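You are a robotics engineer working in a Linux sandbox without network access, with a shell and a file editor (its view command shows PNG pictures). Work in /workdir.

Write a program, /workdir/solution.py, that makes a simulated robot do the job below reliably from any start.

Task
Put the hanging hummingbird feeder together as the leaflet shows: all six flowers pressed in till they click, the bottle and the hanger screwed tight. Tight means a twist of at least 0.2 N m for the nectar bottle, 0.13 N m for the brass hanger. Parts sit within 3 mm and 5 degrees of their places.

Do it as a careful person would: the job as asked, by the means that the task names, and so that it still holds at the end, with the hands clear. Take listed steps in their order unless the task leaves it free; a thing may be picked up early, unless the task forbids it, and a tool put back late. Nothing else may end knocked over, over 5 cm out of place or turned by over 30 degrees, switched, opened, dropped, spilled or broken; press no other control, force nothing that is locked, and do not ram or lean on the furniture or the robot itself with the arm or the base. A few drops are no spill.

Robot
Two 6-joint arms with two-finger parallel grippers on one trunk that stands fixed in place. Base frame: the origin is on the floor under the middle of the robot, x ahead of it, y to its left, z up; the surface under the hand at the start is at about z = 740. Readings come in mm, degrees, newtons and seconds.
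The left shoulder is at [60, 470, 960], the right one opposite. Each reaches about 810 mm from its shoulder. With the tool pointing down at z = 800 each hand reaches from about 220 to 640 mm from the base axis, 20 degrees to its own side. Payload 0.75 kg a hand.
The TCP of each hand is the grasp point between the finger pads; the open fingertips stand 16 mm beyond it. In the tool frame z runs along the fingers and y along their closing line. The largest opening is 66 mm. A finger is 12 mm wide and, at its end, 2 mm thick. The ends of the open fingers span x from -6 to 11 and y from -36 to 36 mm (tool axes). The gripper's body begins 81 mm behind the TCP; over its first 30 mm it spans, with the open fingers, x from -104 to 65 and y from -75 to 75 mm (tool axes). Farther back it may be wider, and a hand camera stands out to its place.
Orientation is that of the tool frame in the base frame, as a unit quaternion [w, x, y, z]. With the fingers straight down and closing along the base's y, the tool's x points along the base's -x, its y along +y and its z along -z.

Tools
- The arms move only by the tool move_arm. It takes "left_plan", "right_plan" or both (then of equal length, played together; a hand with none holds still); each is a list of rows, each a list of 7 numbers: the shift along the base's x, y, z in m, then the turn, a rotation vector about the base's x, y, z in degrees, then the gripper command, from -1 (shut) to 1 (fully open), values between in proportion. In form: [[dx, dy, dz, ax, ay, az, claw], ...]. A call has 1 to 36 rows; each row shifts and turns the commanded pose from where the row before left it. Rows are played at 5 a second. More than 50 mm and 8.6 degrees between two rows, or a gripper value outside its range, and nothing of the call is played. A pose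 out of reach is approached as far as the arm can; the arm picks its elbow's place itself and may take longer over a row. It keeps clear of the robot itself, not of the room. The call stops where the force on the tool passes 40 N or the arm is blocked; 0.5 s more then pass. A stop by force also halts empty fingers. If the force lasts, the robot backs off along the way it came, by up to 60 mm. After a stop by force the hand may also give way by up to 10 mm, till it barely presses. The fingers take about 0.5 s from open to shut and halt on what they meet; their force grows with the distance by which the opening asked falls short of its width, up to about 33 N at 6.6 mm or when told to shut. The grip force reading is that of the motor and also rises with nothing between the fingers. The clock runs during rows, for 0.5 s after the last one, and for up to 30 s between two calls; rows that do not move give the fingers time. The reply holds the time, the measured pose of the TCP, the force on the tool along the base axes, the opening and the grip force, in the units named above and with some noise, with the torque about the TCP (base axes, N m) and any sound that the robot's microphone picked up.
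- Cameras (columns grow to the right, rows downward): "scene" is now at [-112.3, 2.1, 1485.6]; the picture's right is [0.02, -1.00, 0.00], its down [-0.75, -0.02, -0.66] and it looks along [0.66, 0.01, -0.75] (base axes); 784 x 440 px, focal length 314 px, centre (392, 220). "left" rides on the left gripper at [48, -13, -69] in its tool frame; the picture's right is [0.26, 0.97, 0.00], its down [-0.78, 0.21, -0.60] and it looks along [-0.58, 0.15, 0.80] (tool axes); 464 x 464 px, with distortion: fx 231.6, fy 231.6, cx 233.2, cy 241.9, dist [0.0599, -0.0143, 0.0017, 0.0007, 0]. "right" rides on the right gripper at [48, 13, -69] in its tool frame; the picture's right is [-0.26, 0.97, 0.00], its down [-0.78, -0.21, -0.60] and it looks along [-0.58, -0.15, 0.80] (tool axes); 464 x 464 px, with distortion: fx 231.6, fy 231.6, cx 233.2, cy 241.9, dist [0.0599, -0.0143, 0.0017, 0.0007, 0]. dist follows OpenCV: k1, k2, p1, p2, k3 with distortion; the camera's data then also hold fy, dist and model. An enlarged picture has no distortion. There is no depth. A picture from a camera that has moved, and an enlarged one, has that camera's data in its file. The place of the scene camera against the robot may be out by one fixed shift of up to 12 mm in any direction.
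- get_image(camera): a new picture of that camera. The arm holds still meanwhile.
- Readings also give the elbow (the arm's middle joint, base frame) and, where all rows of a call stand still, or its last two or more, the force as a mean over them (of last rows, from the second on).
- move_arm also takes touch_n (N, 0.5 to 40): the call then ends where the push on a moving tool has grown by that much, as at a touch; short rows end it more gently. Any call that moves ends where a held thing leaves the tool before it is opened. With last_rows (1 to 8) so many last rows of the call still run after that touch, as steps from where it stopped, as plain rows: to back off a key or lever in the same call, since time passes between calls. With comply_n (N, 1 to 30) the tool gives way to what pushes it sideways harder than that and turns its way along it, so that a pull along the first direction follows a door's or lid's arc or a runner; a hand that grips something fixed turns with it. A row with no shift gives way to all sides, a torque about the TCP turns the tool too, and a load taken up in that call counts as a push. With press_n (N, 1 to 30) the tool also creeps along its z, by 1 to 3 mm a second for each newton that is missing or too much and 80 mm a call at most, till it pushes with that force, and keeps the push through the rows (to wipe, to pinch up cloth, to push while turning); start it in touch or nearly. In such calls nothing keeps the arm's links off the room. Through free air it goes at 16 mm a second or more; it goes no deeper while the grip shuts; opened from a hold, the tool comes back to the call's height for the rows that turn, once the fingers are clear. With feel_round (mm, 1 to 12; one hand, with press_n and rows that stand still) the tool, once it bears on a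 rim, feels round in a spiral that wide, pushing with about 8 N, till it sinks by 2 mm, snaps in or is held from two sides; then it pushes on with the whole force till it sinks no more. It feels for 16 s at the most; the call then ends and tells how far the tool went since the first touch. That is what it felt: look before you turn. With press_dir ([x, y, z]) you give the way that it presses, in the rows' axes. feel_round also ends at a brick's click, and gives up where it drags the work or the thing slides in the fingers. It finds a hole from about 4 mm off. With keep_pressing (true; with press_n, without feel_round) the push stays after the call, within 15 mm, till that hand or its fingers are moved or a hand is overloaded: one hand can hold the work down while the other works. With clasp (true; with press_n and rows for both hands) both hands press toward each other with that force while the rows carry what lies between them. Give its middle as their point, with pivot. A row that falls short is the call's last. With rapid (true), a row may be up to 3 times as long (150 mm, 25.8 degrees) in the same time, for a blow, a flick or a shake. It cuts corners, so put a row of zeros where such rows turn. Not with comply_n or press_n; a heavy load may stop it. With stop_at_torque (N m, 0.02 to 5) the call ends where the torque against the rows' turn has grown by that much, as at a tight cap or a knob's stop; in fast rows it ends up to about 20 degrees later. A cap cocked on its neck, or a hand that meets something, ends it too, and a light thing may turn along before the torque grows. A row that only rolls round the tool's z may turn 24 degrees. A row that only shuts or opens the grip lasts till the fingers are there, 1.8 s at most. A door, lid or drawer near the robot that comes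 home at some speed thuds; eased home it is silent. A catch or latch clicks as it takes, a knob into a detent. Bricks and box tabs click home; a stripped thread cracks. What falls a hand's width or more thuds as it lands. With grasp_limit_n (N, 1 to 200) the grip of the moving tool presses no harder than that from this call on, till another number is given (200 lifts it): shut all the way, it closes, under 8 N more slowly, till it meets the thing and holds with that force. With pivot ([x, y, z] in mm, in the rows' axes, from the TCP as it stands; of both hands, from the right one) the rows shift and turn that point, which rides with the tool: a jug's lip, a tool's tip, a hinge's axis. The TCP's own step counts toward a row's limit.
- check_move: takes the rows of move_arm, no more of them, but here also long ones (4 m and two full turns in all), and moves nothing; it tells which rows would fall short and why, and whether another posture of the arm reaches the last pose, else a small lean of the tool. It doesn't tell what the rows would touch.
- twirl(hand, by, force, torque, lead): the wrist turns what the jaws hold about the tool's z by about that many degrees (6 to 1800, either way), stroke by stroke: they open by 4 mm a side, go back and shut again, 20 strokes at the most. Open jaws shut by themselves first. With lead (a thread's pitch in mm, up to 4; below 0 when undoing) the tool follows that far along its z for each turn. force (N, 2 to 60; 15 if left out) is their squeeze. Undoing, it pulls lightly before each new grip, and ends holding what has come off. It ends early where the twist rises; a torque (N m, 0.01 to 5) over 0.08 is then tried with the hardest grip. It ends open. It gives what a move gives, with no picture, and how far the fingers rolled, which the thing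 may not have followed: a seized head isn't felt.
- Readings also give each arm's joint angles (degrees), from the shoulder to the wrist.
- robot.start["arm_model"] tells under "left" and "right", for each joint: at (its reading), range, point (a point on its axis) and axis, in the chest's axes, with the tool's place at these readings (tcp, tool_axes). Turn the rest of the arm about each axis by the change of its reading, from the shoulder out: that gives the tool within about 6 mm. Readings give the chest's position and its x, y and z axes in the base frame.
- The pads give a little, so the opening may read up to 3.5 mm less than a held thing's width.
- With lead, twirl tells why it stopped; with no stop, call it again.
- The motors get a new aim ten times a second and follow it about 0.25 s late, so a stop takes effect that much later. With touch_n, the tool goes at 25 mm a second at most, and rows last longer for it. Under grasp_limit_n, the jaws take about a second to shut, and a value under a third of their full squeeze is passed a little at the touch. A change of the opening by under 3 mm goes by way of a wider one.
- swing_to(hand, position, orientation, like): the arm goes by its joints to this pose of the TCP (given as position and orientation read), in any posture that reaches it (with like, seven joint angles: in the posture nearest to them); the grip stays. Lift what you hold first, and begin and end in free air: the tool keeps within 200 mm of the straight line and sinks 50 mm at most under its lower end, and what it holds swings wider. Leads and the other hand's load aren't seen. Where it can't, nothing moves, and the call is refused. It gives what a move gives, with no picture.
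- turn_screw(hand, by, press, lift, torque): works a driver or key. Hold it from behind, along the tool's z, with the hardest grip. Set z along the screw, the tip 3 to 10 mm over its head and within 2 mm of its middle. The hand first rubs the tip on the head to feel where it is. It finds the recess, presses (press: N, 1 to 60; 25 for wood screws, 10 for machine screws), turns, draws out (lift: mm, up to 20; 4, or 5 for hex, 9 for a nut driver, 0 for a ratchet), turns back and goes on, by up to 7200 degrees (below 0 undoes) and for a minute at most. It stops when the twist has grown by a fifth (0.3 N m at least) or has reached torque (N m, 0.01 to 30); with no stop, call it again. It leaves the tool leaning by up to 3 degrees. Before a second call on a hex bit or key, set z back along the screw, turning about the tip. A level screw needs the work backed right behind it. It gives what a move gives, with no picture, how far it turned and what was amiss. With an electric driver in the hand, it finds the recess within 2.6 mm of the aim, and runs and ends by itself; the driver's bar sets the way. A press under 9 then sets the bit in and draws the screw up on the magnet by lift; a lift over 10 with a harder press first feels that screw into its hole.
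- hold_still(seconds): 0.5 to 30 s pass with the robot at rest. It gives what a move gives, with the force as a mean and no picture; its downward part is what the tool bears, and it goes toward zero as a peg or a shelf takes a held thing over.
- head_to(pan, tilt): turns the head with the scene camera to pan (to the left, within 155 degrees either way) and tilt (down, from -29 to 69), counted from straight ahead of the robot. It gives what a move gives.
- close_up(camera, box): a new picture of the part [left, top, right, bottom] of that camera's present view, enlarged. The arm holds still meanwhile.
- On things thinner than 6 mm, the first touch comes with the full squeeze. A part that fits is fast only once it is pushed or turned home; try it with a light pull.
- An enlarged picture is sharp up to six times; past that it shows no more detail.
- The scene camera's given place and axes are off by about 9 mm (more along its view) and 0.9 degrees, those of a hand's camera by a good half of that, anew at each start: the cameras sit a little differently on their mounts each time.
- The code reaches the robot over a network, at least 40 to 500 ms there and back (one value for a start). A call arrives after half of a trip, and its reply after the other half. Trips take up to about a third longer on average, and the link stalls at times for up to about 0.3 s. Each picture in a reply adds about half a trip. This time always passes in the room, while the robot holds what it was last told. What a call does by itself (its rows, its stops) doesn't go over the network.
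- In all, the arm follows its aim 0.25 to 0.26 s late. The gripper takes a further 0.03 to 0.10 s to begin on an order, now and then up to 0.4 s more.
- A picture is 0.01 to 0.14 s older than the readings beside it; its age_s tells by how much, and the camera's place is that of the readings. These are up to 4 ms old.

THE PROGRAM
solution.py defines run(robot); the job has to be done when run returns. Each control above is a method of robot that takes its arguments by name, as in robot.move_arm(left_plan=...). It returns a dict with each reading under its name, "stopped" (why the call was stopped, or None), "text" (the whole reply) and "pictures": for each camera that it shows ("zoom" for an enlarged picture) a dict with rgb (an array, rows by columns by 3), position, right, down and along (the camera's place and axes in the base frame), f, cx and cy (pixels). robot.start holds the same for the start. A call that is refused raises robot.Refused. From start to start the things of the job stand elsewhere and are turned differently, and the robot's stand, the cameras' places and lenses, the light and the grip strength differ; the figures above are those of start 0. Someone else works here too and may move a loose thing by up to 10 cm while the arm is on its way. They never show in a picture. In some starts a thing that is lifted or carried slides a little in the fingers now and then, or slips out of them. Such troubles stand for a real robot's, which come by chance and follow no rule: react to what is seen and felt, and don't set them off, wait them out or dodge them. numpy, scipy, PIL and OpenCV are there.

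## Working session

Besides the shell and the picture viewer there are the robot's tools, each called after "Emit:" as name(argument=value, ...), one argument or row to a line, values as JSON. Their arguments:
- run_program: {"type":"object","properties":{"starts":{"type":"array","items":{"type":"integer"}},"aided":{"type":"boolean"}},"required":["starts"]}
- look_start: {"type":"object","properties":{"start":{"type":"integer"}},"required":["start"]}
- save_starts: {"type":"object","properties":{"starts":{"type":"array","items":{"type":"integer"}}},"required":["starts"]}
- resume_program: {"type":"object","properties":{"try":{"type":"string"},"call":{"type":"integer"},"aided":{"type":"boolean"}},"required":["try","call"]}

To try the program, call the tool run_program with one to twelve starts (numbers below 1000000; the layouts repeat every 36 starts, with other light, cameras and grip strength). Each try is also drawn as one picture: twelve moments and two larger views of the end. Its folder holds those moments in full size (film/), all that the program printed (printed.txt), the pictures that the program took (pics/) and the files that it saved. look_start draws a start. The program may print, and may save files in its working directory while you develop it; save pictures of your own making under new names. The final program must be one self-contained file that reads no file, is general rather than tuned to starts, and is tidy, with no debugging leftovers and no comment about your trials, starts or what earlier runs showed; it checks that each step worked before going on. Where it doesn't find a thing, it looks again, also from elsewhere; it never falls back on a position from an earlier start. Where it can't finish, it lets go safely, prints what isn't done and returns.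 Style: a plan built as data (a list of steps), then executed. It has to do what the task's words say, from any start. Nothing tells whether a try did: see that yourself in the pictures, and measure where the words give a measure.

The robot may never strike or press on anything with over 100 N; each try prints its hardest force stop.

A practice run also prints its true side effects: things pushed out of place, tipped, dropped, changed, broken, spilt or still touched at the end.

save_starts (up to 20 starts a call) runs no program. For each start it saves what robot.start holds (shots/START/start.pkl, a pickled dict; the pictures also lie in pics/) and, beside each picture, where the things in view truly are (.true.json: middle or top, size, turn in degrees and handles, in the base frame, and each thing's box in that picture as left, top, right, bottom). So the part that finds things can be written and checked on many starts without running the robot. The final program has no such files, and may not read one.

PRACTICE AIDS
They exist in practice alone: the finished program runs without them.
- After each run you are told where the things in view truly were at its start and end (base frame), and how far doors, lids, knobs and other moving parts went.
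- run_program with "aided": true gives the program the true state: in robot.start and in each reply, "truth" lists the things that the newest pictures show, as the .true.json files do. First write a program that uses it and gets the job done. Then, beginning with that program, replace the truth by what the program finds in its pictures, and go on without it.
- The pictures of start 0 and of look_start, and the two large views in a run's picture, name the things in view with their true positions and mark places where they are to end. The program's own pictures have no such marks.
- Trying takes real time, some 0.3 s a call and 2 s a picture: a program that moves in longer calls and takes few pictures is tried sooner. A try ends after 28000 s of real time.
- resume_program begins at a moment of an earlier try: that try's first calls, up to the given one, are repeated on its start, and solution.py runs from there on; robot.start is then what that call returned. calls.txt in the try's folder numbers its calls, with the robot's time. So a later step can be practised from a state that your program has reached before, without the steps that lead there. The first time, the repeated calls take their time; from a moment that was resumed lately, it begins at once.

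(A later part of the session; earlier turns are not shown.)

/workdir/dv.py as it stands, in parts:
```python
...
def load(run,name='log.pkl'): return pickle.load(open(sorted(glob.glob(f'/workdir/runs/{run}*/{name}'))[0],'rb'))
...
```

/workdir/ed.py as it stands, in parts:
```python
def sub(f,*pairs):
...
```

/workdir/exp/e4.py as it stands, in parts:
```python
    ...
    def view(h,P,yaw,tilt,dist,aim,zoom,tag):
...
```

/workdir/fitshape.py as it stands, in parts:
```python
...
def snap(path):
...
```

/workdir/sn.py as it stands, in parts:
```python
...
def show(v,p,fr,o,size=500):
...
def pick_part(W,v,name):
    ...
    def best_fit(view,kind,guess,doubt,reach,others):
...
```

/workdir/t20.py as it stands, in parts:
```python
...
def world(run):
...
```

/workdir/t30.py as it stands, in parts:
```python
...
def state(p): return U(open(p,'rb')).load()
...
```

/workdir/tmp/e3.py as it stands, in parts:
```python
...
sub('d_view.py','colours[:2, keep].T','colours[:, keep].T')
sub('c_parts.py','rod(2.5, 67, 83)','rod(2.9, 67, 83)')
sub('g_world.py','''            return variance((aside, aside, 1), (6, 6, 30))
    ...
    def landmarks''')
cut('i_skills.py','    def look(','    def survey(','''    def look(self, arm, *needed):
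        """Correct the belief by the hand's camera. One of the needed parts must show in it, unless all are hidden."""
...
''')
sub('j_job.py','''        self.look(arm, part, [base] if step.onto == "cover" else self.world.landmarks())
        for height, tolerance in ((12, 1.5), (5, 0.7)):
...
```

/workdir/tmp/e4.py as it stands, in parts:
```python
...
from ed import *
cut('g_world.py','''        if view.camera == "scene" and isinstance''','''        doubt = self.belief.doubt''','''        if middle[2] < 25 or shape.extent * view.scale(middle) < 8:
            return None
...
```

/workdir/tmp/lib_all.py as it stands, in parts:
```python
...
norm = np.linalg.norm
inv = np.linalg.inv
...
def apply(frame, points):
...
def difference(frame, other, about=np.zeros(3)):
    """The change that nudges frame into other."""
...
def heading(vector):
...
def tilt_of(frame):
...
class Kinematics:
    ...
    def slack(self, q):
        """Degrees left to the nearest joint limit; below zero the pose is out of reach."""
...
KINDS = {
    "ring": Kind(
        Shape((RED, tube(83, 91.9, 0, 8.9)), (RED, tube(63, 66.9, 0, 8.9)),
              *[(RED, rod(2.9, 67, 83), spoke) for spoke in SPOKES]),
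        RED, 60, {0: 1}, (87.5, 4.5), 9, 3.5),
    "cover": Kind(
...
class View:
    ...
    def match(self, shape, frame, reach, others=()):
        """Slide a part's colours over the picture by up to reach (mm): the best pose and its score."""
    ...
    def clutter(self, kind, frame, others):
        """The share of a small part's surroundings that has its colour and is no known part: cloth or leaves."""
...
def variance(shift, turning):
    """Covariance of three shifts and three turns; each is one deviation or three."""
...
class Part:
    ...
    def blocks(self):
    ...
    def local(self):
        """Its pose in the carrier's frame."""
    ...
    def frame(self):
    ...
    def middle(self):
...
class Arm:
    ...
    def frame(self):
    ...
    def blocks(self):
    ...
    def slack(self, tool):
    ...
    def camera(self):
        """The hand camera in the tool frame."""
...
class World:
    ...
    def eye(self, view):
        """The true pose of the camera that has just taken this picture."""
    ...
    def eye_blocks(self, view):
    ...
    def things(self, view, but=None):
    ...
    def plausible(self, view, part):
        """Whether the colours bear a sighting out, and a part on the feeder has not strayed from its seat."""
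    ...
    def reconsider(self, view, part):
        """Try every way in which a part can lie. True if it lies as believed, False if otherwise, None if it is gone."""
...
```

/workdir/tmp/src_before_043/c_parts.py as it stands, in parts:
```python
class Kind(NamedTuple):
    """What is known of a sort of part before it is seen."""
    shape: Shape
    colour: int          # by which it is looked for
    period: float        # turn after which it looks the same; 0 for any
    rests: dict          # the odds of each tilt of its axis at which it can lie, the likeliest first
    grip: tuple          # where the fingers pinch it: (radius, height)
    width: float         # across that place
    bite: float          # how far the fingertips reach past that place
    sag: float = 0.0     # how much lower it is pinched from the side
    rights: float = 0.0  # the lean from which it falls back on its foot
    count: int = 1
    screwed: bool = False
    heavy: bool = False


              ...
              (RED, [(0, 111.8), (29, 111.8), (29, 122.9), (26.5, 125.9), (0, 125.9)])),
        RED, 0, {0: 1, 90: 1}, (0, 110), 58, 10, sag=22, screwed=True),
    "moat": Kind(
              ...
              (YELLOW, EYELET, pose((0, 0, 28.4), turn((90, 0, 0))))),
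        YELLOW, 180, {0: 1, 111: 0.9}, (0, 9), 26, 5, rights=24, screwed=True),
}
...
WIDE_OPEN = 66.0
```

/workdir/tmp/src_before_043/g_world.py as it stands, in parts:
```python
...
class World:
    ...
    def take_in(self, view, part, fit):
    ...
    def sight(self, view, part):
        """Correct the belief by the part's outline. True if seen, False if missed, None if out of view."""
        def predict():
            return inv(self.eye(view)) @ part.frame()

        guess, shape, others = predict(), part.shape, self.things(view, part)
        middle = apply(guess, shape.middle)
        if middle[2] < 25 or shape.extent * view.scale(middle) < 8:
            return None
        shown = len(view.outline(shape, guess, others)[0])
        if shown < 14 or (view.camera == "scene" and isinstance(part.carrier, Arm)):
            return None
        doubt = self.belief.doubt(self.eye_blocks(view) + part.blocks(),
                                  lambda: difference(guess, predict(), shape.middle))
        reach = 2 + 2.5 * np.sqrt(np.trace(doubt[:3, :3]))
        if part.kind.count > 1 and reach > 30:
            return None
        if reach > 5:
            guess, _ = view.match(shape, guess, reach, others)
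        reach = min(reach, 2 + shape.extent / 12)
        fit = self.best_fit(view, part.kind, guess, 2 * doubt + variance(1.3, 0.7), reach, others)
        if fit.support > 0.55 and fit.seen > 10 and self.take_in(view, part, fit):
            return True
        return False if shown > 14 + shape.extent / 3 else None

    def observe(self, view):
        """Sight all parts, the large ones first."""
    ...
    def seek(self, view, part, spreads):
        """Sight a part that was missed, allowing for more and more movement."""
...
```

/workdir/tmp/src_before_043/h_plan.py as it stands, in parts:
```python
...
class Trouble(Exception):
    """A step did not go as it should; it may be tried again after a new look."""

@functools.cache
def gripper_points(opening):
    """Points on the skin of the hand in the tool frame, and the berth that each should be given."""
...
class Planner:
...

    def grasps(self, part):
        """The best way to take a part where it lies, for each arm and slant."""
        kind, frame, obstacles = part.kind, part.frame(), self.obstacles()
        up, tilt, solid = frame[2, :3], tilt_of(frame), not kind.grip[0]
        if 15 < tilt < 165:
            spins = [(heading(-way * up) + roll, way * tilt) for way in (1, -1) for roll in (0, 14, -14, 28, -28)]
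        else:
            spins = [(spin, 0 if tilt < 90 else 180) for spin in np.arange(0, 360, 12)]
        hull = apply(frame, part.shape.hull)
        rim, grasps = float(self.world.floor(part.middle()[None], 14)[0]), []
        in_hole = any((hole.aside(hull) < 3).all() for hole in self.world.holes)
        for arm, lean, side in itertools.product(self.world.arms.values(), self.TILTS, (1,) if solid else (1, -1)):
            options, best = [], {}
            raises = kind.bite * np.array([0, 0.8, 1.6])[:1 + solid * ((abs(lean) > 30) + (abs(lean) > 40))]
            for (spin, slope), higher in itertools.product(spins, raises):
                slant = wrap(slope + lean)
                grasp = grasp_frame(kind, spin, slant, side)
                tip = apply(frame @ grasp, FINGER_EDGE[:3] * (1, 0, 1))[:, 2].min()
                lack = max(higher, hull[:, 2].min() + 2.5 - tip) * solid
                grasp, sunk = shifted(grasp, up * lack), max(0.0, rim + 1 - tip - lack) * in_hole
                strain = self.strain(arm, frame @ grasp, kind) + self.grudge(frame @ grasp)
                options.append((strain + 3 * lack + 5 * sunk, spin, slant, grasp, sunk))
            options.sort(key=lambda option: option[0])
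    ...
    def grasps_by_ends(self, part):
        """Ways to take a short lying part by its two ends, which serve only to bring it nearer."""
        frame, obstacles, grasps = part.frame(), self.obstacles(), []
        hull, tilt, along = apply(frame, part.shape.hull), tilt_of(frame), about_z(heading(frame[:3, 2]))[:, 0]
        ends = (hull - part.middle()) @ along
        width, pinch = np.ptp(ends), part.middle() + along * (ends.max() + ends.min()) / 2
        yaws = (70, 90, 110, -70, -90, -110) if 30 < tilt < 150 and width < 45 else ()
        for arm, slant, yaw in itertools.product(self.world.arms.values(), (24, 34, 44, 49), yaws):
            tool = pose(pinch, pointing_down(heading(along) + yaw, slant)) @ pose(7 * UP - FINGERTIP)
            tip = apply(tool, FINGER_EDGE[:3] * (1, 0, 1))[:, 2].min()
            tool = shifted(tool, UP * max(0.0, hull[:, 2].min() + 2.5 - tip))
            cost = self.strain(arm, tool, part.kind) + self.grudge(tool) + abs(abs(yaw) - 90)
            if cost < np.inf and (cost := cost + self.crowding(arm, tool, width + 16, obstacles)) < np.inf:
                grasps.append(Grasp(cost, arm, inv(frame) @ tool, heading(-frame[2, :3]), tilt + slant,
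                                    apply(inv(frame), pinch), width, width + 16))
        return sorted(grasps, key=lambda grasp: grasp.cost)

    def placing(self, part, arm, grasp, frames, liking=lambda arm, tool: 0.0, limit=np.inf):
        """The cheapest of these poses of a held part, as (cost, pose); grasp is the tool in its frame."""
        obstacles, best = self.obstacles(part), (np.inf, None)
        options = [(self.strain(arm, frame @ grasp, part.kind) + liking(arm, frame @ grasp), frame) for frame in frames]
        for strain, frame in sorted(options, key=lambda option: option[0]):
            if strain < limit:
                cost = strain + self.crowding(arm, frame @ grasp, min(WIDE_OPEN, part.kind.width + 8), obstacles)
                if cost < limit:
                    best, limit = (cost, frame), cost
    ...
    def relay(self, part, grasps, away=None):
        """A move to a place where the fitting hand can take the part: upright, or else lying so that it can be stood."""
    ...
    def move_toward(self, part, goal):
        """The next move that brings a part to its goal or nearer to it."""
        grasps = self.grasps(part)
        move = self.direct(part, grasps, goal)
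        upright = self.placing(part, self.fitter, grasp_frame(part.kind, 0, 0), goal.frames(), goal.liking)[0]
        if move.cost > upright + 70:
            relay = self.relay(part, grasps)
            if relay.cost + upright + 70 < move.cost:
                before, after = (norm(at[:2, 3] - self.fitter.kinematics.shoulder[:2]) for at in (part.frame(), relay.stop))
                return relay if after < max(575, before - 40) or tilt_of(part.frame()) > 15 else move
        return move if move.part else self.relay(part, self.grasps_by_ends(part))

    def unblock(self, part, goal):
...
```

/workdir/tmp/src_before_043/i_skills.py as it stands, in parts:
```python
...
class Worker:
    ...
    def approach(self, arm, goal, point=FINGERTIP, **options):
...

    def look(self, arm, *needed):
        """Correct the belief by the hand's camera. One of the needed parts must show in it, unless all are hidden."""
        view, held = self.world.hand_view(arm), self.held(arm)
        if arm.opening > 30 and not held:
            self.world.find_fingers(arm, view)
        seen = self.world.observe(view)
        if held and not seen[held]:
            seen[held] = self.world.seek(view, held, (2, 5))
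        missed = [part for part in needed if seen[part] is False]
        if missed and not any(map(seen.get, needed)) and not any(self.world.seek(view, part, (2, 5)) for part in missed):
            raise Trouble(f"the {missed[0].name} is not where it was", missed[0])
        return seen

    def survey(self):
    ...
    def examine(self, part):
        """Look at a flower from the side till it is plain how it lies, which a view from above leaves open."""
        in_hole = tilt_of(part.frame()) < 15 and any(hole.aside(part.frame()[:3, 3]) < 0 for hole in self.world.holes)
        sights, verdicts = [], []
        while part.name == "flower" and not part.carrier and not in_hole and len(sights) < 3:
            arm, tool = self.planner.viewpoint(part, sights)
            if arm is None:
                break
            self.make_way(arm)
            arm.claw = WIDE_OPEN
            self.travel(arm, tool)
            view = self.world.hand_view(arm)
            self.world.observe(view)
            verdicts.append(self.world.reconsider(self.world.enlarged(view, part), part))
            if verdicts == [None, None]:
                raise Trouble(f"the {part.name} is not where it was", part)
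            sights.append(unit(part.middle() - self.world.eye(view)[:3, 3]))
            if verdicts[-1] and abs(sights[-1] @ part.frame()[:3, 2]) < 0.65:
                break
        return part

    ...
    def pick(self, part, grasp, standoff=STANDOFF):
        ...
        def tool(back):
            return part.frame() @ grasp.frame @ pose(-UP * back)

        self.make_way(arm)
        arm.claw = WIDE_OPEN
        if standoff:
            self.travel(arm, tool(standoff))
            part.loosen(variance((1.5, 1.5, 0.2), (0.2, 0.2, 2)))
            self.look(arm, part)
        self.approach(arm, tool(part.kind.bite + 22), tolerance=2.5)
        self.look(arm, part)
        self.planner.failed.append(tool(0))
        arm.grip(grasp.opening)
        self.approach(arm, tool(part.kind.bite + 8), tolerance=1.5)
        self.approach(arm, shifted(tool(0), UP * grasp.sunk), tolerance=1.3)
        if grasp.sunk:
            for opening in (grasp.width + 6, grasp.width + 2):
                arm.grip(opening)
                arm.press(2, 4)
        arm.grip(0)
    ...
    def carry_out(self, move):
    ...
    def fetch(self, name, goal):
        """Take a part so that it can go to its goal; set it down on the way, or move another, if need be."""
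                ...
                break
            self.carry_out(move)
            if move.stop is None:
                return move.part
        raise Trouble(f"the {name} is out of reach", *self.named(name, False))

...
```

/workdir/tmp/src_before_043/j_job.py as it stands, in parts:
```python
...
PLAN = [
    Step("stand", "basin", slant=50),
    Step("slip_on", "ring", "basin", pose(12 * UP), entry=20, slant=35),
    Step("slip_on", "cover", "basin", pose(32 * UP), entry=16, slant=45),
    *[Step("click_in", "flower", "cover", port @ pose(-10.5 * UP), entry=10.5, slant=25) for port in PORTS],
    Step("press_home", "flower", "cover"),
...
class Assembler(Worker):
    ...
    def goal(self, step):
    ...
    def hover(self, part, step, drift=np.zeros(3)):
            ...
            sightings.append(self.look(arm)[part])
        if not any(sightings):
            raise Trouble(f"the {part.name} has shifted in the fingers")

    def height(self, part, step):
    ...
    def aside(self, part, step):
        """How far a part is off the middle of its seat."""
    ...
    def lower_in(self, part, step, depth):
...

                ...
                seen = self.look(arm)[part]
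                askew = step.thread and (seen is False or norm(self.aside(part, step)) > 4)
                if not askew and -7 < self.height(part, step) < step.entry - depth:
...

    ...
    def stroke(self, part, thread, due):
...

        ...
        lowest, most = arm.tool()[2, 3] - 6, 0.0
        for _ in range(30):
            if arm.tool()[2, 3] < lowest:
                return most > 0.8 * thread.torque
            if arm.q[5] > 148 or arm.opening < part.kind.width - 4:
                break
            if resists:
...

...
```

View /workdir/tmp/m.png

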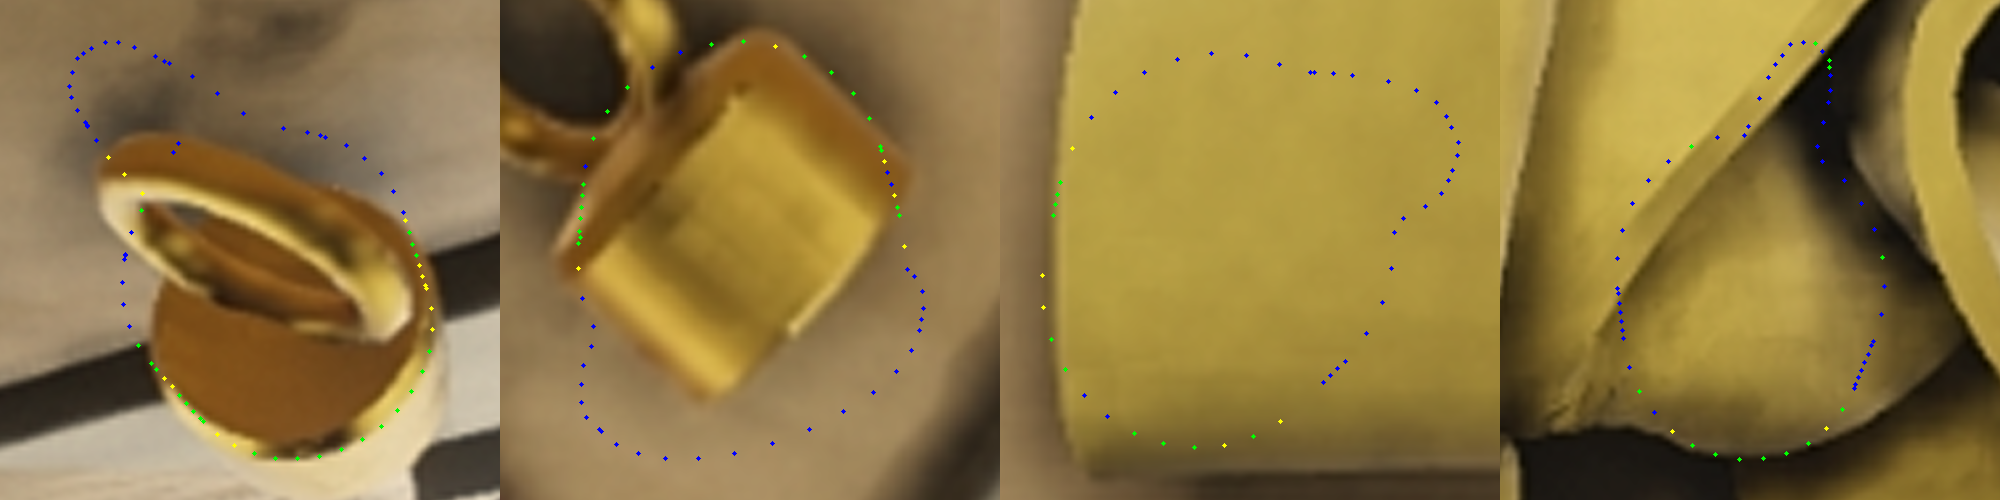

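```bash
cd /workdir && cat fitshape.py | head -30; cat > t42.py <<'E'
from sn import *
import time
ims=[]
for n in (436,494):
    W,v=snap(f"runs/042_start20/snap{n}.gz"); p=pick_part(W,v,'hanger')
    g=inv(W.eye(v))@p.frame(); o=W.things(v,p)
    print(n,'belief',p.middle().round(1),'tilt',tilt_of(p.frame()),p.frame()[:3,:3].round(2))
    ims.append(show(v,p,g,o))
    doubt=W.belief.doubt(W.eye_blocks(v)+p.blocks(),lambda: difference(g,inv(W.eye(v))@p.frame(),p.shape.middle))
    for k in (1,4):
        f=W.best_fit(v,p.kind,g,k*2*doubt+variance(1.3,.7),4,o); print(' plain',k,f.support,f.seen,difference(g,f.frame,p.shape.middle))
    ims.append(show(v,p,f.frame,o))
    t=time.time(); r=W.reconsider(v,p); print(' reconsider',r,p.middle().round(1),tilt_of(p.frame()),p.frame()[:3,:3].round(2),time.time()-t)
    ims.append(show(v,p,inv(W.eye(v))@p.frame(),o))
cv2.imwrite('tmp/m.png',np.vstack([np.hstack(ims[:3]),np.hstack(ims[3:])]))
E
python3 t42.py; python3 - <<'E'
import json,glob
T=json.load(open(glob.glob('/workdir/shots/20/pics/*scene*.true.json')[0])); T=T if isinstance(T,list) else T.get('things',T)
print([t for t in T if 'hanger' in t['name']])
E
```

```text
from dv import *
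def visible(v,sh,fr,others=()):
    eye=inv(fr)[:3,3]; sp=6/v.scale(apply(fr,sh.middle)); P,T=sh.contour(eye,sp)
    uv=v.project(apply(fr,P)); n=v.normals(fr,P,T)
    d=np.max([v.cast([(sh,fr),*others],uv+s*n)[1] for s in(-.2,.2)],axis=0)
    return sp,P,uv,n,(norm(P-eye,axis=1)<d+.7)&v.shows(uv,5)
def edges(v,uv,n,span):
    o=np.arange(-span-2,span+2.01,.25); S=v.sample(uv[:,None]+o[None,:,None]*n[:,None])
    S=S+v.sample(uv[:,None]+o[None,:,None]*n[:,None]+1.5*(n@[[0,1],[-1,0]])[:,None])+v.sample(uv[:,None]+o[None,:,None]*n[:,None]-1.5*(n@[[0,1],[-1,0]])[:,None])
    g=norm(ndimage.gaussian_filter1d(S/3,3,axis=1,order=1),axis=2)*4
    pk=np.zeros_like(g,bool); pk[:,1:-1]=(g[:,1:-1]>=g[:,:-2])&(g[:,1:-1]>g[:,2:]); pk[:,abs(o)>span]=0
    m=pk*np.sqrt(g)*(1-.6*(o/span)**2); b=m.argmax(1); G=g[np.arange(len(b)),b]
    return o[b],np.clip((G-1.5)/6,0,1)*(m.max(1)>0)
def bundle(make,par,sd,views,spans=(8,6,4,3,2.5,2,2),psd=(2,2,2,1,1,3)):
    names=list(par); x0=np.array([par[k] for k in names],float); x=x0.copy(); sd=np.array([sd.get(k,2.) for k in names]); N=len(x); V=len(views); ch=np.zeros((V,6))
    mk_=lambda x:make(**dict(zip(names,x)))
    for span in spans:
        sh=mk_(x); shs=[mk_(x+1e-4*e) for e in np.eye(N)]; J=[];Y=[];Wt=[]
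        for i,(v,f0,others) in enumerate(views):
            fr=nudged(f0,ch[i],sh.middle); sp,P,uv,n,ok=visible(v,sh,fr,others)
            if ok.sum()<5: continue
            o,w=edges(v,uv[ok],n[ok],span); j=np.zeros((ok.sum(),N+6*V))
            for k,s2 in enumerate(shs):
                P2=s2.contour(inv(fr)[:3,3],sp)[0]
                if len(P2)==len(P): j[:,k]=((v.project(apply(fr,P2))-uv)*n).sum(1)[ok]/1e-4
            for k,e in enumerate(np.eye(6)): j[:,N+6*i+k]=((v.project(apply(nudged(f0,ch[i]+1e-3*e,sh.middle),P))-uv)*n).sum(1)[ok]/1e-3
            J.append(j);Y.append(o);Wt.append(w)
        J,Y,Wt=np.vstack(J),np.concatenate(Y),np.concatenate(Wt); pr=1/np.r_[sd,np.tile(psd,V)]**2; cur=np.r_[x-x0,ch.ravel()]; st=0*cur; s=span/3
        for _ in range(6):
            w=Wt/(1+((J@st-Y)/s)**2)**2/s**2*.2; H=(J.T*w)@J+np.diag(pr); st=np.linalg.solve(H,(J.T*w)@Y-pr*cur)
436 belief [ 457.7 -119.1  750.6] tilt 105.69222839186061 [[ 0.71  0.67 -0.23]
 [ 0.03 -0.35 -0.94]
 [-0.71  0.65 -0.27]]
 plain 1 0.4 30 [-0.07  0.18  0.4  -0.37  0.08  0.5 ]
 plain 4 0.5774647887323944 41 [-0.45  0.35  0.28 -1.21 -1.95  3.77]
 reconsider None [ 457.7 -119.1  750.6] 105.69222839186061 [[ 0.71  0.67 -0.23]
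 [ 0.03 -0.35 -0.94]
 [-0.71  0.65 -0.27]] 0.544764518737793
494 belief [ 461.1 -114.8  760.7] tilt 0.012958029794221136 [[-0. -1.  0.]
 [ 1. -0.  0.]
 [-0.  0.  1.]]
 plain 1 0.3448275862068966 20 [ -0.83   2.29  -0.42  -0.26  -0.15 -35.35]
 plain 4 0.36065573770491804 22 [ -0.95   2.38   0.78   1.53   0.02 -18.89]
 reconsider False [ 458.4 -118.2  754.8] 114.42019768722487 [[-0.19  0.98 -0.07]
 [ 0.42  0.02 -0.91]
 [-0.89 -0.2  -0.41]] 1.0311753749847412
[{'name': 'brass hanger', 'centre': [460.0, -122.0, 751.0], 'size': [26.0, 26.0, 41.0], 'yaw': -6.0, 'tilt': 103, 'foot_top_z': [729.0, 773.0], 'box': [459, 179, 476, 190]}]
```

View /workdir/tmp/m.png

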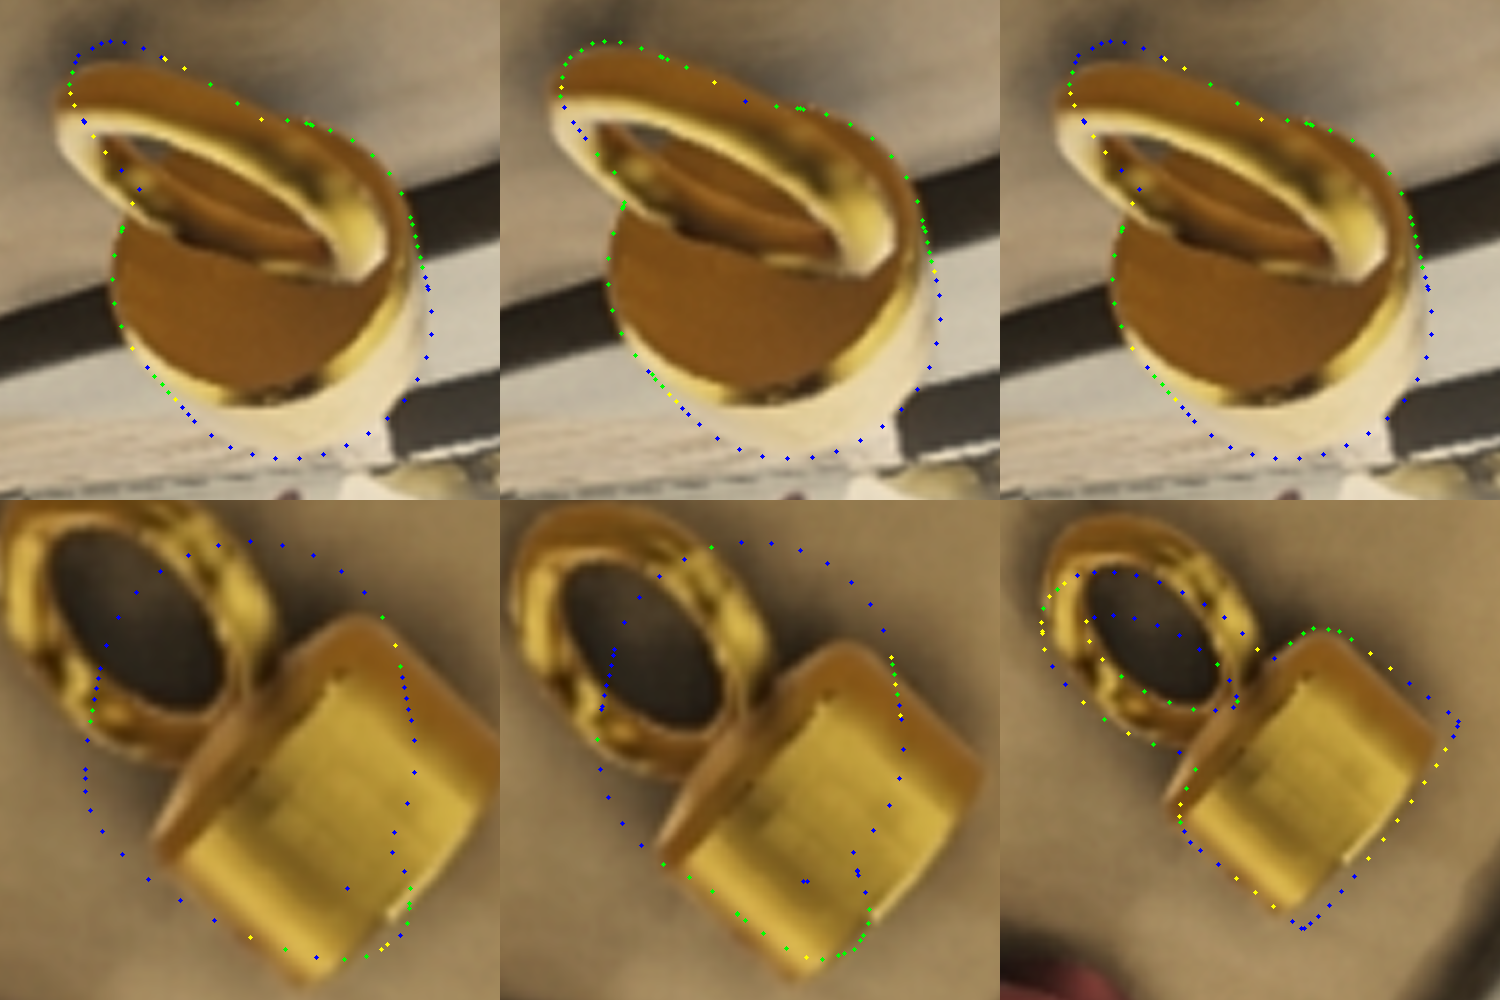

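```bash
cd /workdir && cat tr.sh tv.sh; grep -n "= moat\|= hanger" runs/042_start25/*.txt | head; ls runs/042_start25/*.txt
```

```text
#!/bin/bash
# tr.sh NNN: troubles only
for d in /workdir/runs/$1_start*; do echo "$(basename $d): $(grep '^= \(TROUBLE\|CRASH\|left\)' $d/trace.txt | sed 's/= TROUBLE //; s/the //g; s/ in [a-z_]*:/:/; s/; commanded.*//; s/is not where it was/gone/; s/ arm was stopped.*hand)//' | cut -c1-70 | tr '\n' ';')"; done
#!/bin/bash
# tv.sh RUN a b [all]: trace between calls a and b
awk -v a=$2 -v b=$3 '{ if (match($0,/[#@][0-9]+/)) n=substr($0,RSTART+1,RLENGTH-1)+0; if (n>=a && n<=b) print }' /workdir/runs/${1/_/_start}/trace.txt | { if [ -z "$4" ]; then grep -v 'move_ [lr] rows [0-9]*  tcp.*open [0-9.]* $'; else cat; fi; } | sed -e "s/'press_n'/p/; s/'feel_round'/feel/; s/move_ //; s/stopped: //; s/ cpu [0-9]*//; s/\.0,/,/g; s/\.0\]/]/g; s/^ *//; s/  */ /g" | cut -c1-${W:-170}
runs/042_start25/trace.txt:765:= moat ok 492-541 ?
runs/042_start25/trace.txt:1165:= hanger ok 541-799 ?
runs/042_start25/calls.txt
runs/042_start25/printed.txt
runs/042_start25/trace.txt
```

```bash
cd /workdir && sed -n 765,1165p runs/042_start25/trace.txt | grep -v 'move_ [lr] rows [0-9]*  tcp.*open [0-9.]* $' | sed -e "s/'press_n'/p/; s/'feel_round'/feel/; s/move_ //; s/stopped: //; s/ cpu [0-9]*//; s/\.0,/,/g; s/\.0\]/]/g; s/^ *//; s/  */ /g" | cut -c1-125 | awk 'NR<=95'
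```

```text
= moat ok 492-541 ?
CHECKPOINT 541 hanger
screw_on hanger @541
examine hanger @541
pick hanger right spin 264 slant 24 cost 38 @541
look#544 r HAN
look#546 r HAN
look#556 r HAN*
set_down hanger @556
look#558 r bot HAN*
release hanger @561
look#564 r RIN BOT COV HAN
examine hanger @564
pick hanger left spin 156 slant 0 cost 5 @564
look#567 l RIN HAN
look#569 l HAN
look#575 l RIN HAN*
lower_in hanger @575
hover hanger @575
look#578 l RIN BOT MOA HAN*
look#582 l RIN BOT COV MOA HAN*
look#587 l RIN BOT COV MOA HAN*
#588 l rows 20 {p: 3} tcp [498.4,244.9,956.7] F [-2,0,3] T 0.01 open 24.7 
height 9.6 entry 12.5 true ?
aside hanger @588
aside hanger @588
hover hanger @589
look#591 l RIN BOT COV MOA han*
look#594 l RIN BOT COV MOA han*
look#598 l RIN COV MOA HAN*
#599 l rows 20 {p: 3} tcp [494.5,249.6,958.1] F [1,-1,2] T 0.01 open 24.7 
height 13.6 entry 12.5 true ?
aside hanger @599
#600 l rows 36 {p: 5, feel: 3} tcp [492.6,248.8,950] F [-2,1,4] T 0.01 open 24.3 the left went: [-2, -1.3, -8.3] stopped in r
look#601 l RIN COV MOA han*
aside hanger @601
hover hanger @602
look#604 l RIN MOA HAN*
look#606 l RIN MOA HAN*
look#609 l RIN MOA HAN*
#610 l rows 20 {p: 3} tcp [493.1,249.6,958.7] F [-3,1,1] T 0.06 open 24.3 
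height 16.4 entry 12.5 true ?
aside hanger @610
#611 l rows 36 {p: 5, feel: 3} tcp [493.5,250.3,957.9] F [-3,-0,4] T 0.01 open 24.1 the left went: [-0.9, 0.9, -1]
look#612 l RIN HAN*
aside hanger @612
height 15.3 entry 12.5 true ?
hover hanger @613
look#615 l RIN HAN*
look#617 l RIN MOA HAN*
look#620 l RIN MOA HAN*
#621 l rows 20 {p: 3} tcp [494,250.6,958.3] F [-4,2,8] T 0.00 open 24.1 
height 15.2 entry 12.5 true ?
aside hanger @621
#622 l rows 36 {p: 5, feel: 3} tcp [489.3,250.9,949.6] F [-2,0,1] T 0.05 open 24.1 the left went: [-4.7, 0.2, -8.6] stopped i
look#623 l RIN MOA HAN*
aside hanger @623
height 7.2 entry 12.5 true ?
stroke hanger @623
#624 l rows 4 {p: 3} tcp [493.3,254,948.9] F [-3,3,6] T 0.08 open 24.3 
twist 3 0.08 rel 0/0
#625 l rows 4 {p: 7.5} tcp [493.5,254,948.6] F [-4,4,7] T 0.05 open 24.1 
#626 l rows 3 {p: 7.5} tcp [495.7,254,948.1] F [-8,5,12] T 0.09 open 24.1 
twist 8 0.09 rel 0/0
#627 l rows 4 {p: 3} tcp [500.2,253.6,948.4] F [-0,0,4] T 0.04 open 24.1 
twist 3 0.04 rel 0/0
#628 l rows 4 {p: 3} tcp [498.9,246.7,948.5] F [-4,-2,4] T 0.04 open 24.1 
twist 3 0.04 rel 0/0
#629 l rows 4 {p: 3} tcp [501,244.3,948.8] F [-12,2,6] T 0.01 open 24.1 left hand out of reach, approached as far as the arm 
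twist 3 0.01 rel 0/0
#630 l rows 4 {p: 3} tcp [501.6,243.9,948.5] F [-13,3,8] T 0.06 open 24.1 left hand out of reach, approached as far as the ar
twist 3 0.06 rel 0/0
#631 l rows 4 {p: 3} tcp [498.3,245.3,949] F [9,-5,15] T 0.00 open 24.3 left hand out of reach, approached as far as the arm 
twist 3 0.00 rel 0/0
#632 l rows 4 {p: 3} tcp [497.8,245.4,948.9] F [9,-5,14] T 0.06 open 24.3 left hand out of reach, approached as far as the ar
twist 3 0.06 rel 0/0
#633 l rows 4 {p: 3} tcp [493.3,246.8,950] F [10,-5,15] T 0.02 open 24.3 left hand out of reach, approached as far as the arm
twist 3 0.02 rel 0/0
#634 l rows 4 {p: 3} tcp [492.3,246.3,949.5] F [10,-5,15] T 0.02 open 24.3 left hand out of reach, approached as far as the a
twist 3 0.02 rel 0/0
#635 l rows 4 {p: 3} tcp [491.2,245.6,949.3] F [-1,-2,13] T -0.02 open 24.1 left hand out of reach, approached as far as the 
twist 3 -0.02 rel 0/0
#636 l rows 4 {p: 3} tcp [489.1,245.2,949.5] F [7,-4,15] T -0.02 open 24.3 left hand out of reach, approached as far as the a
twist 3 -0.02 rel 0/0
#637 l rows 4 {p: 3} tcp [487.6,245.6,949.9] F [9,-5,14] T -0.03 open 24.3 left hand out of reach, approached as far as the a
twist 3 -0.03 rel 0/0
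#638 l rows 4 {p: 3} tcp [484.9,246.1,950.2] F [9,-6,17] T 0.01 open 24.3 left hand out of reach, approached as far as the ar
twist 3 0.01 rel 0/0
#639 l rows 4 {p: 3} tcp [483.9,245.8,949.7] F [6,-4,15] T -0.01 open 24.3 left hand out of reach, approached as far as the a
twist 3 -0.01 rel 0/0
#640 l rows 4 {p: 3} tcp [482.7,245.8,950.1] F [9,-6,17] T 0.00 open 24.3 left hand out of reach, approached as far as the ar
twist 3 0.00 rel 0/0
#641 l rows 4 {p: 3} tcp [480.4,246.5,950.1] F [8,-5,14] T 0.00 open 24.3 left hand out of reach, approached as far as the ar
twist 3 0.00 rel 0/0
#642 l rows 4 {p: 3} tcp [480.2,246.4,950.1] F [1,-3,12] T 0.03 open 24.1 left hand out of reach, approached as far as the ar
```

```bash
cd /workdir && cat > tmp/e.py <<'E'
from ed import *
sub('g_world.py','''        if reach > 5:
            guess, _ = view.match(shape, guess, reach, others)
        reach = min(reach, 2 + shape.extent / 12)
        fit = self.best_fit(view, part.kind, guess, 2 * doubt + variance(1.3, 0.7), reach, others)
        if fit.support > 0.55 and fit.seen > 10 and self.take_in(view, part, fit):
            return True
''','''        guesses = [view.match(shape, guess, reach, others)[0], guess] if reach > 5 else [guess]
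        reach = min(reach, 2 + shape.extent / 12)
        for start in guesses:
            fit = self.best_fit(view, part.kind, start, 2 * doubt + variance(1.3, 0.7), reach, others)
            if fit.support > 0.55 and fit.seen > 10 and self.take_in(view, part, fit):
                return True
''')
E
python3 tmp/e.py && python3 -c "import dv" && cat > t43.py <<'E'
from sn import *
import time
ims=[]
for extra in (0,1):
  if extra: KINDS['hanger'].rests[100]=0.7
  for n in (436,494,624,660):
    W,v=snap(f"runs/042_start20/snap{n}.gz"); p=pick_part(W,v,'hanger')
    g=inv(W.eye(v))@p.frame(); o=W.things(v,p)
    print(n,'score',v.match(p.shape,g,2,o)[1],'clutter',v.clutter(p.kind,g,W.things(v)),end=' ')
    s=W.observe(v)[p]; print('seen',s,s or W.seek(v,p,(2,5)),end=' ')
    W,v=snap(f"runs/042_start20/snap{n}.gz"); p=pick_part(W,v,'hanger')
    t=time.time(); r=W.reconsider(v,p); print(' reconsider',r,p.middle().round(1),tilt_of(p.frame()),p.frame()[2,:3].round(2),time.time()-t)
    if n<600: ims.append(show(v,p,inv(W.eye(v))@p.frame(),o,400))
cv2.imwrite('tmp/m.png',np.hstack(ims))
E
python3 t43.py; grep -n "def snap" -A14 dv.py
```

```text
436 score 0.3876704454604413 clutter 0.013888888888888888 seen False False  reconsider None [ 457.7 -119.1  750.6] 105.69222839186061 [-0.71  0.65 -0.27] 0.5727846622467041
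494 score 0.5842218042903916 clutter 0.013888888888888888 seen False False  reconsider False [ 458.4 -118.2  754.8] 114.42019768722487 [-0.89 -0.2  -0.41] 0.6362159252166748
624 score 0.8169692352437306 clutter 0.3958333333333333 seen False False  reconsider None [551.3 768.1 760.7] 0.010290263362105473 [-0.  0.  1.] 0.5532088279724121
660 score 0.5138546487559443 clutter 0.3680555555555556 seen False False  reconsider None [646.4 762.7 760.7] 0.004135197234649144 [0. 0. 1.] 0.7773408889770508
436 score 0.3876704454604413 clutter 0.013888888888888888 seen False False  reconsider None [ 457.7 -119.1  750.6] 105.69222839186061 [-0.71  0.65 -0.27] 0.8285586833953857
494 score 0.5842218042903916 clutter 0.013888888888888888 seen False False  reconsider False [ 458.7 -119.2  751.6] 96.73212901864504 [-0.62  0.78 -0.12] 1.5397250652313232
624 score 0.8169692352437306 clutter 0.3958333333333333 seen False False  reconsider None [551.3 768.1 760.7] 0.010290263362105473 [-0.  0.  1.] 1.514582633972168
660 score 0.5138546487559443 clutter 0.3680555555555556 seen False False  reconsider None [646.4 762.7 760.7] 0.004135197234649144 [0. 0. 1.] 1.520613193511963
```

View /workdir/tmp/m.png

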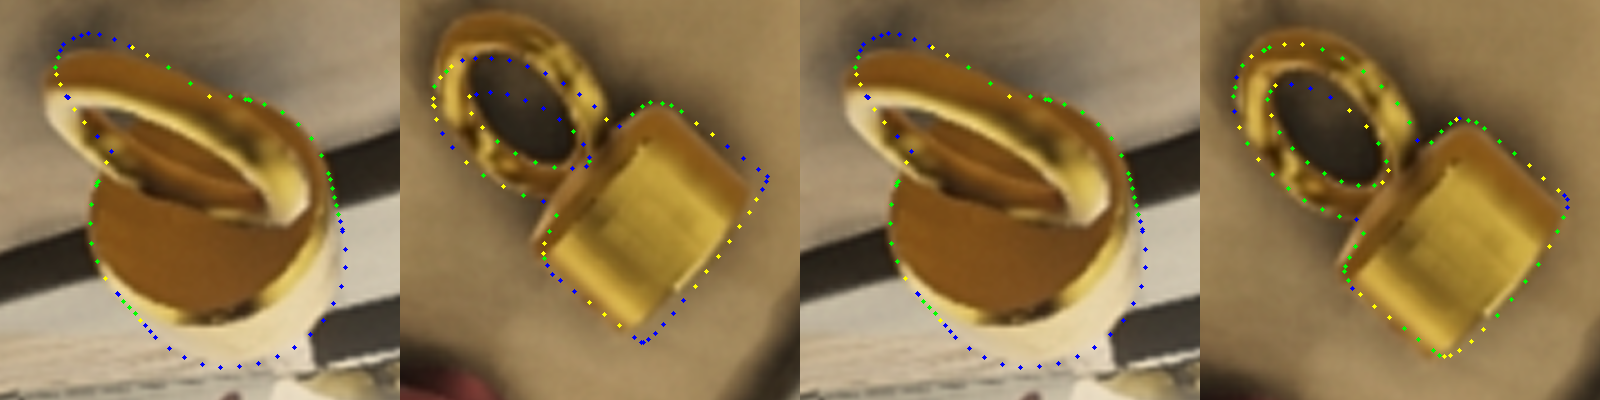

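```bash
cd /workdir && cat > tmp/e.py <<'E'
from ed import *
sub('c_parts.py','''    count: int = 1
''','''    stubs: tuple = ()    # (height, width) of the thin ends by which it can be taken if need be
    count: int = 1
''','''(0, 110), 58, 10, sag=22, screwed=True),''','''(0, 110), 58, 10, sag=22, stubs=((148, 7.4), (6.5, 23.8)), screwed=True),''',
'{0: 1, 111: 0.9}','{0: 1, 111: 0.9, 100: 0.8}')
sub('h_plan.py','''@functools.cache
def gripper_points''','''class Misjudged(Trouble):
    """A loose part has turned out to lie otherwise than was thought; a new grasp can be planned at once."""


@functools.cache
def gripper_points''',
'''    def grasps(self, part):
        """The best way to take a part where it lies, for each arm and slant."""
        kind, frame, obstacles = part.kind, part.frame(), self.obstacles()
''','''    def grasps(self, part, kind=None, rolls=(0, 14, 28)):
        """The best way to take a part where it lies, for each arm and slant."""
        kind, frame, obstacles = kind or part.kind, part.frame(), self.obstacles()
''',
'''for way in (1, -1) for roll in (0, 14, -14, 28, -28)]''','''for way in (1, -1) for roll in np.union1d(rolls, np.negative(rolls))]''',
'''            raises = kind.bite * np.array([0, 0.8, 1.6])[:1 + solid * ((abs(lean) > 30) + (abs(lean) > 40))]
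''','''            raises = min(kind.bite, kind.width / 4) * 0.8 * np.arange(1 + solid * ((abs(lean) > 30) + (abs(lean) > 40)))
''',
'''                                    apply(inv(frame), pinch), width, width + 16))
        return sorted(grasps, key=lambda grasp: grasp.cost)
''','''                                    apply(inv(frame), pinch), width, width + 16))
        return grasps

    def makeshift_grasps(self, part):
        """Ways to take a lying part that reach farther than the proper ones: by its ends, or by a stub."""
        grasps = self.grasps_by_ends(part)
        for height, width in part.kind.stubs * (tilt_of(part.frame()) > 30):
            stub = part.kind._replace(grip=(0, height), width=width, bite=5, sag=0)
            grasps += self.grasps(part, stub, (0, 20, 36, 46, 51, 56))
        return sorted((grasp._replace(cost=grasp.cost + 70) for grasp in grasps), key=lambda grasp: grasp.cost)
''',
'''            relay = self.relay(part, grasps)
''','''            relay = self.relay(part, grasps + self.makeshift_grasps(part))
''',
'''        return move if move.part else self.relay(part, self.grasps_by_ends(part))
''','''        return move
''',
'''            spins = [(heading(-way * up) + roll, way * tilt) for way in (1, -1) for roll in np.union1d(rolls, np.negative(rolls))]
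''','''            spins = [(heading(-way * up) + roll, way * tilt) for way in (1, -1) for roll in rolls]
''',
'rolls=(0, 14, 28)):','rolls=(0, 14, -14, 28, -28)):',
'(0, 20, 36, 46, 51, 56))','np.outer((10, 30, 44, 50, 55), (1, -1)).ravel())')
sub('i_skills.py','''    def look(self, arm, *needed):
        """Correct the belief by the hand's camera. One of the needed parts must show in it, unless all are hidden."""
''','''    def look(self, arm, *needed, trusting=False):
        """Correct the belief by the hand's camera. One of the needed parts must show in it, unless all are hidden.

        Trusting, it is enough that its colours are there; a shiny part may show few edges from close by.
        """
''','''            raise Trouble(f"the {missed[0].name} is not where it was", missed[0])
        return seen
''','''            if not (trusting and self.world.plausible(view, missed[0])):
                self.think_again(view, missed[0])
        return seen

    def think_again(self, view, part):
        """Deal with a part that does not show as it should."""
        verdict = None if part.carrier or part.fitted else self.world.reconsider(view, part)
        if verdict is None:
            raise Trouble(f"the {part.name} is not where it was", part)
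        if not verdict:
            raise Misjudged(f"the {part.name} lies otherwise than it seemed")
''','''        arm.claw = WIDE_OPEN
        if standoff:
''','''        arm.claw, sighted = WIDE_OPEN, False
        if standoff:
''','''            self.look(arm, part)
        self.approach(arm, tool(part.kind.bite + 22), tolerance=2.5)
        self.look(arm, part)
''','''            sighted = self.look(arm, part)[part] is not None
        self.approach(arm, tool(part.kind.bite + 22), tolerance=2.5)
        self.look(arm, part, trusting=sighted)
''','''            self.carry_out(move)
            if move.stop is None:
                return move.part
''','''            with contextlib.suppress(Misjudged):
                self.carry_out(move)
                if move.stop is None:
                    return move.part
''','''        for _ in range(6):
            parts = sorted''','''        for _ in range(8):
            parts = sorted''')
sub('j_job.py','''        if not any(sightings):
            raise Trouble(f"the {part.name} has shifted in the fingers")
''','''        if not any(sightings) or self.tipped(part):
            raise Trouble(f"the {part.name} has shifted in the fingers")

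    def tipped(self, part):
        """Whether a screw sits too much askew in the fingers for the wrist to turn it."""
        return part.kind.screwed and tilt_of(part.local()) < 166
''','''(seen is False or norm(self.aside(part, step)) > 4)''','''(seen is False or self.tipped(part) or norm(self.aside(part, step)) > 4)''',
'''            if arm.q[5] > 148 or arm.opening < part.kind.width - 4:
''','''            if arm.q[5] > 148 or arm.opening < part.kind.width - 4 or (count > 8 and arm.kinematics.slack(arm.q) < 2):
''','''        for _ in range(30):
            if arm.tool()[2, 3] < lowest:''','''        for count in range(30):
            if arm.tool()[2, 3] < lowest:''')
E
python3 tmp/e.py && python3 -c "import dv" && cat > t44.py <<'E'
from t30 import *
import time
w,k=state('runs/042_start24/state447.pkl'); W=w.world; P=w.planner
b=[p for p in W.parts if p.name=='bottle'][0]
t=time.time(); m=P.move_toward(b,w.goal(PLAN[k])); print(time.time()-t)
g=m.grasp; print(m.cost,g.cost,g.arm.hand,g.spin,g.slant,g.pinch,g.opening,'slack',g.arm.slack(b.frame()@g.frame)); print(m.stop.round(2), (m.stop@g.frame).round(2))
E
python3 t44.py; cat exp/trace.py
```

```text
1.0603303909301758
176.37912555345946 140.4998062905858 left 38.45908691426679 -78.14751418305556 [  0.   0. 148.] 19.4 slack 3.6158877434391314
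[[ -0.99   0.11   0.   493.  ]
 [ -0.11  -0.99   0.   698.  ]
 [  0.     0.     1.   740.  ]
 [  0.     0.     0.     1.  ]] [[  0.15   0.71   0.69 487.42]
 [  0.15  -0.71   0.69 692.42]
 [  0.98   0.    -0.21 889.66]
 [  0.     0.     0.     1.  ]]
import io, copy, gzip, pickle, time, sys, traceback, os, json
class Rec:
    def __init__(s,robot):
        s.robot=robot; s.start=robot.start; s.Refused=robot.Refused; s.log=[('start',{},dict(robot.start))]; s.truth=[]; s.base=0
    def __getattr__(s,n):
        if n.startswith('__'): raise AttributeError(n)
        def f(**k):
            r=getattr(s.robot,n)(**k); s.log.append((n,k,{x:y for x,y in r.items() if x!='pictures'}))
            t=r.get('truth')
            if t: s.truth=t['things'] if isinstance(t,dict) else t
            return r
        return f
    def __getstate__(s): return {}
    def __setstate__(s,d): pass
OUT=open('trace.txt','w')
def say(*a): print(*a,file=OUT,flush=True)
def r1(a,n=1): return str(np.round(a,n).tolist()).replace(', ',',')
def truth_miss(R,p):
    T=[t for t in R.truth if p.name in t['name'].split()]
    if not T: return ''
    t=min(T,key=lambda t:norm(p.middle()-t['centre']))
    return f"{r1(p.middle()-t['centre'])} tilt {tilt_of(p.frame()):.1f}/{t['tilt']}"
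SHOTS=[]
def overlay_(v,items):
    im=np.clip(v.rgb,0,255).astype(np.uint8)[:,:,::-1].copy()
    for sh,fr in items:
        if apply(fr,sh.middle)[2]<20: continue
        P,n,s=v.outline(sh,fr,[i for i in items if i[1] is not fr])
        for u in v.project(apply(fr,P)): cv2.circle(im,tuple(np.round(u*16).astype(int)),10,(255,0,0),-1,cv2.LINE_AA,4)
    return im
def ncall(R): return R.base+len(R.log)-1
def install(R):
    obs=World.observe
    def observe(W,view,*a,**k):
        n=ncall(R); before=io.BytesIO(); Pk(before).dump(W)
        r=obs(W,view,*a,**k)
        if view.camera!='scene' and any(x is not None and not x and p.name!='basin' and norm(p.middle()-W.arms[view.camera].tool()[:3,3])<p.shape.extent+45 for p,x in r.items()):
            v=copy.copy(view); v.rgb=np.round(view.rgb/W.gains[view.camera]).astype(np.uint8)
            with gzip.open(f'snap{n}.gz','wb',3) as f: f.write(before.getvalue()); Pk(f).dump(v)
        say(f'  look#{n} {view.camera[0]}',' '.join((p.name[:3].upper() if x else p.name[:3])+('*' if isinstance(p.carrier,Arm) else '') for p,x in r.items() if x is not None))
        near=[p for p,x in r.items() if x is not None and (view.camera=='scene' or norm(p.middle()-W.arms[view.camera].tool()[:3,3])<p.shape.extent+75)]
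        if R.truth and near: say('      ',' | '.join(f'{p.name[:3]} {truth_miss(R,p)}' for p in near[:4]))
        im=overlay_(view,W.things(view)); cv2.putText(im,str(n),(4,18),0,.6,(255,255,255),2); cv2.imwrite(f'look{n:04d}.jpg',im,[1,80])
        return r
    World.observe=observe
    rec=World.reconsider
    def reconsider(W,view,p):
        t0=tilt_of(p.frame()); cand=W.candidates; Q=[]
        def c(*a):
            for x in cand(*a): Q.append(f"{a[2]}:{x[0]*x[2].support**2:.2f}"); yield x
        W.candidates=c; r=rec(W,view,p); del W.candidates
        say(f'  EXAM#{ncall(R)} {r} was {t0:.0f}',*Q,'->',truth_miss(R,p))
        im=overlay_(view,W.things(view)); cv2.putText(im,str(ncall(R)),(4,18),0,.6,(255,255,255),2); cv2.imwrite(f'look{ncall(R):04d}.jpg',im,[1,80])
        return r
    World.reconsider=reconsider
    read=Arm.read
    def rd(a,reply):
        read(a,reply)
        if len(R.log)>1:
            n,k,_=R.log[-1]; o={x:y for x,y in k.items() if not x.endswith('_plan') and x not in('press_dir','hand')}
            ex=extra(R)
            say(f"    #{ncall(R)} {n[:5]} {a.hand[0]} rows {len(k.get(a.hand+'_plan',[]))} {o or ''} tcp {r1(a.tool()[:3,3])} F {r1(a.force,0)} T {a.torque():.2f} open {a.opening} {ex or ''}")
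    Arm.read=rd
    for cls in Worker.__subclasses__()+[Worker]:
      for name,f in list(vars(cls).items()):
        if callable(f) and not name.startswith('_') and name not in('named','look','approach','travel','bring','make_way','slide','park','held','grips','check','base','goal','seat','height','clicked','do','work','carry_out','lift','search','turned_along','clear_site','keep_site','fetch'):
            def wrapf(f,name):
                def g(self,*a,**k):
                    say(f'{name}',*[x.name if isinstance(x,(Part,)) else f'{x.arm.hand} spin {x.spin:.0f} slant {x.slant:.0f} cost {x.cost:.0f}' if isinstance(x,Grasp) else x.hand if isinstance(x,Arm) else x.part if isinstance(x,Step) and len(a)==1 else '' for x in a],f'@{ncall(R)} cpu {time.process_time():.0f}')
                    try: return f(self,*a,**k)
                    except Trouble as e:
                        if not hasattr(e,'said'): say(f'= TROUBLE @{ncall(R)} in {name}:',e.args[0][:150]); e.said=1
                        raise
                return g
            if not isinstance(vars(cls)[name],(staticmethod,classmethod)): setattr(cls,name,wrapf(f,name))
class Pk(pickle.Pickler):
    def persistent_id(s,o):
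        if isinstance(o,Rec): return 'robot'
        for n,k in KINDS.items():
            if o is k: return 'kind:'+n
            if o is k.shape: return 'shape:'+n
        if isinstance(o,type) and o.__name__ in globals() and globals()[o.__name__] is o and o.__module__==Arm.__module__: return 'class:'+o.__name__
def checkpoint(R,obj,tag=''):
    with open(f'state{ncall(R)}.pkl','wb') as f: Pk(f).dump(obj)
    say('CHECKPOINT',ncall(R),tag)
def restore(R,path):
    class U(pickle.Unpickler):
        def persistent_load(s,i):
            if i=='robot': return R
            a,b=i.split(':'); return KINDS[b] if a=='kind' else KINDS[b].shape if a=='shape' else globals()[b]
    R.base=int(path.split('state')[-1][:-4]); return U(open(path,'rb')).load()
def finish(R): pickle.dump(dict(log=R.log),open('log.pkl','wb'))

def tr(R,*names):
    return ' | '.join(f"{t['name'].split()[-1][:3]} {r1(t['centre'],0)} y{t['yaw']:.0f} t{t['tilt']}" for t in R.truth if any(n in t['name'].split() for n in names))
def extra(R): return ' '.join(l for l in R.log[-1][2]['text'].split('\n') if not l.startswith(('left_','right_','left j','right j','chest','head','time','truth','stops so'))).replace('; the commanded pose is now the measured one','').replace('the left tool went since the first touch','went').replace(' (left hand)','')[:300]

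def extra(R): return ' '.join(l for l in R.log[-1][2]['text'].split('\n') if not l.startswith(('left_','right_','left j','right j','chest','head','time','truth','stops so'))).replace('; the commanded pose is now the measured one','').replace('tool went since the first touch','went').replace(' (left hand)','').replace(' (right hand)','')[:170]
```

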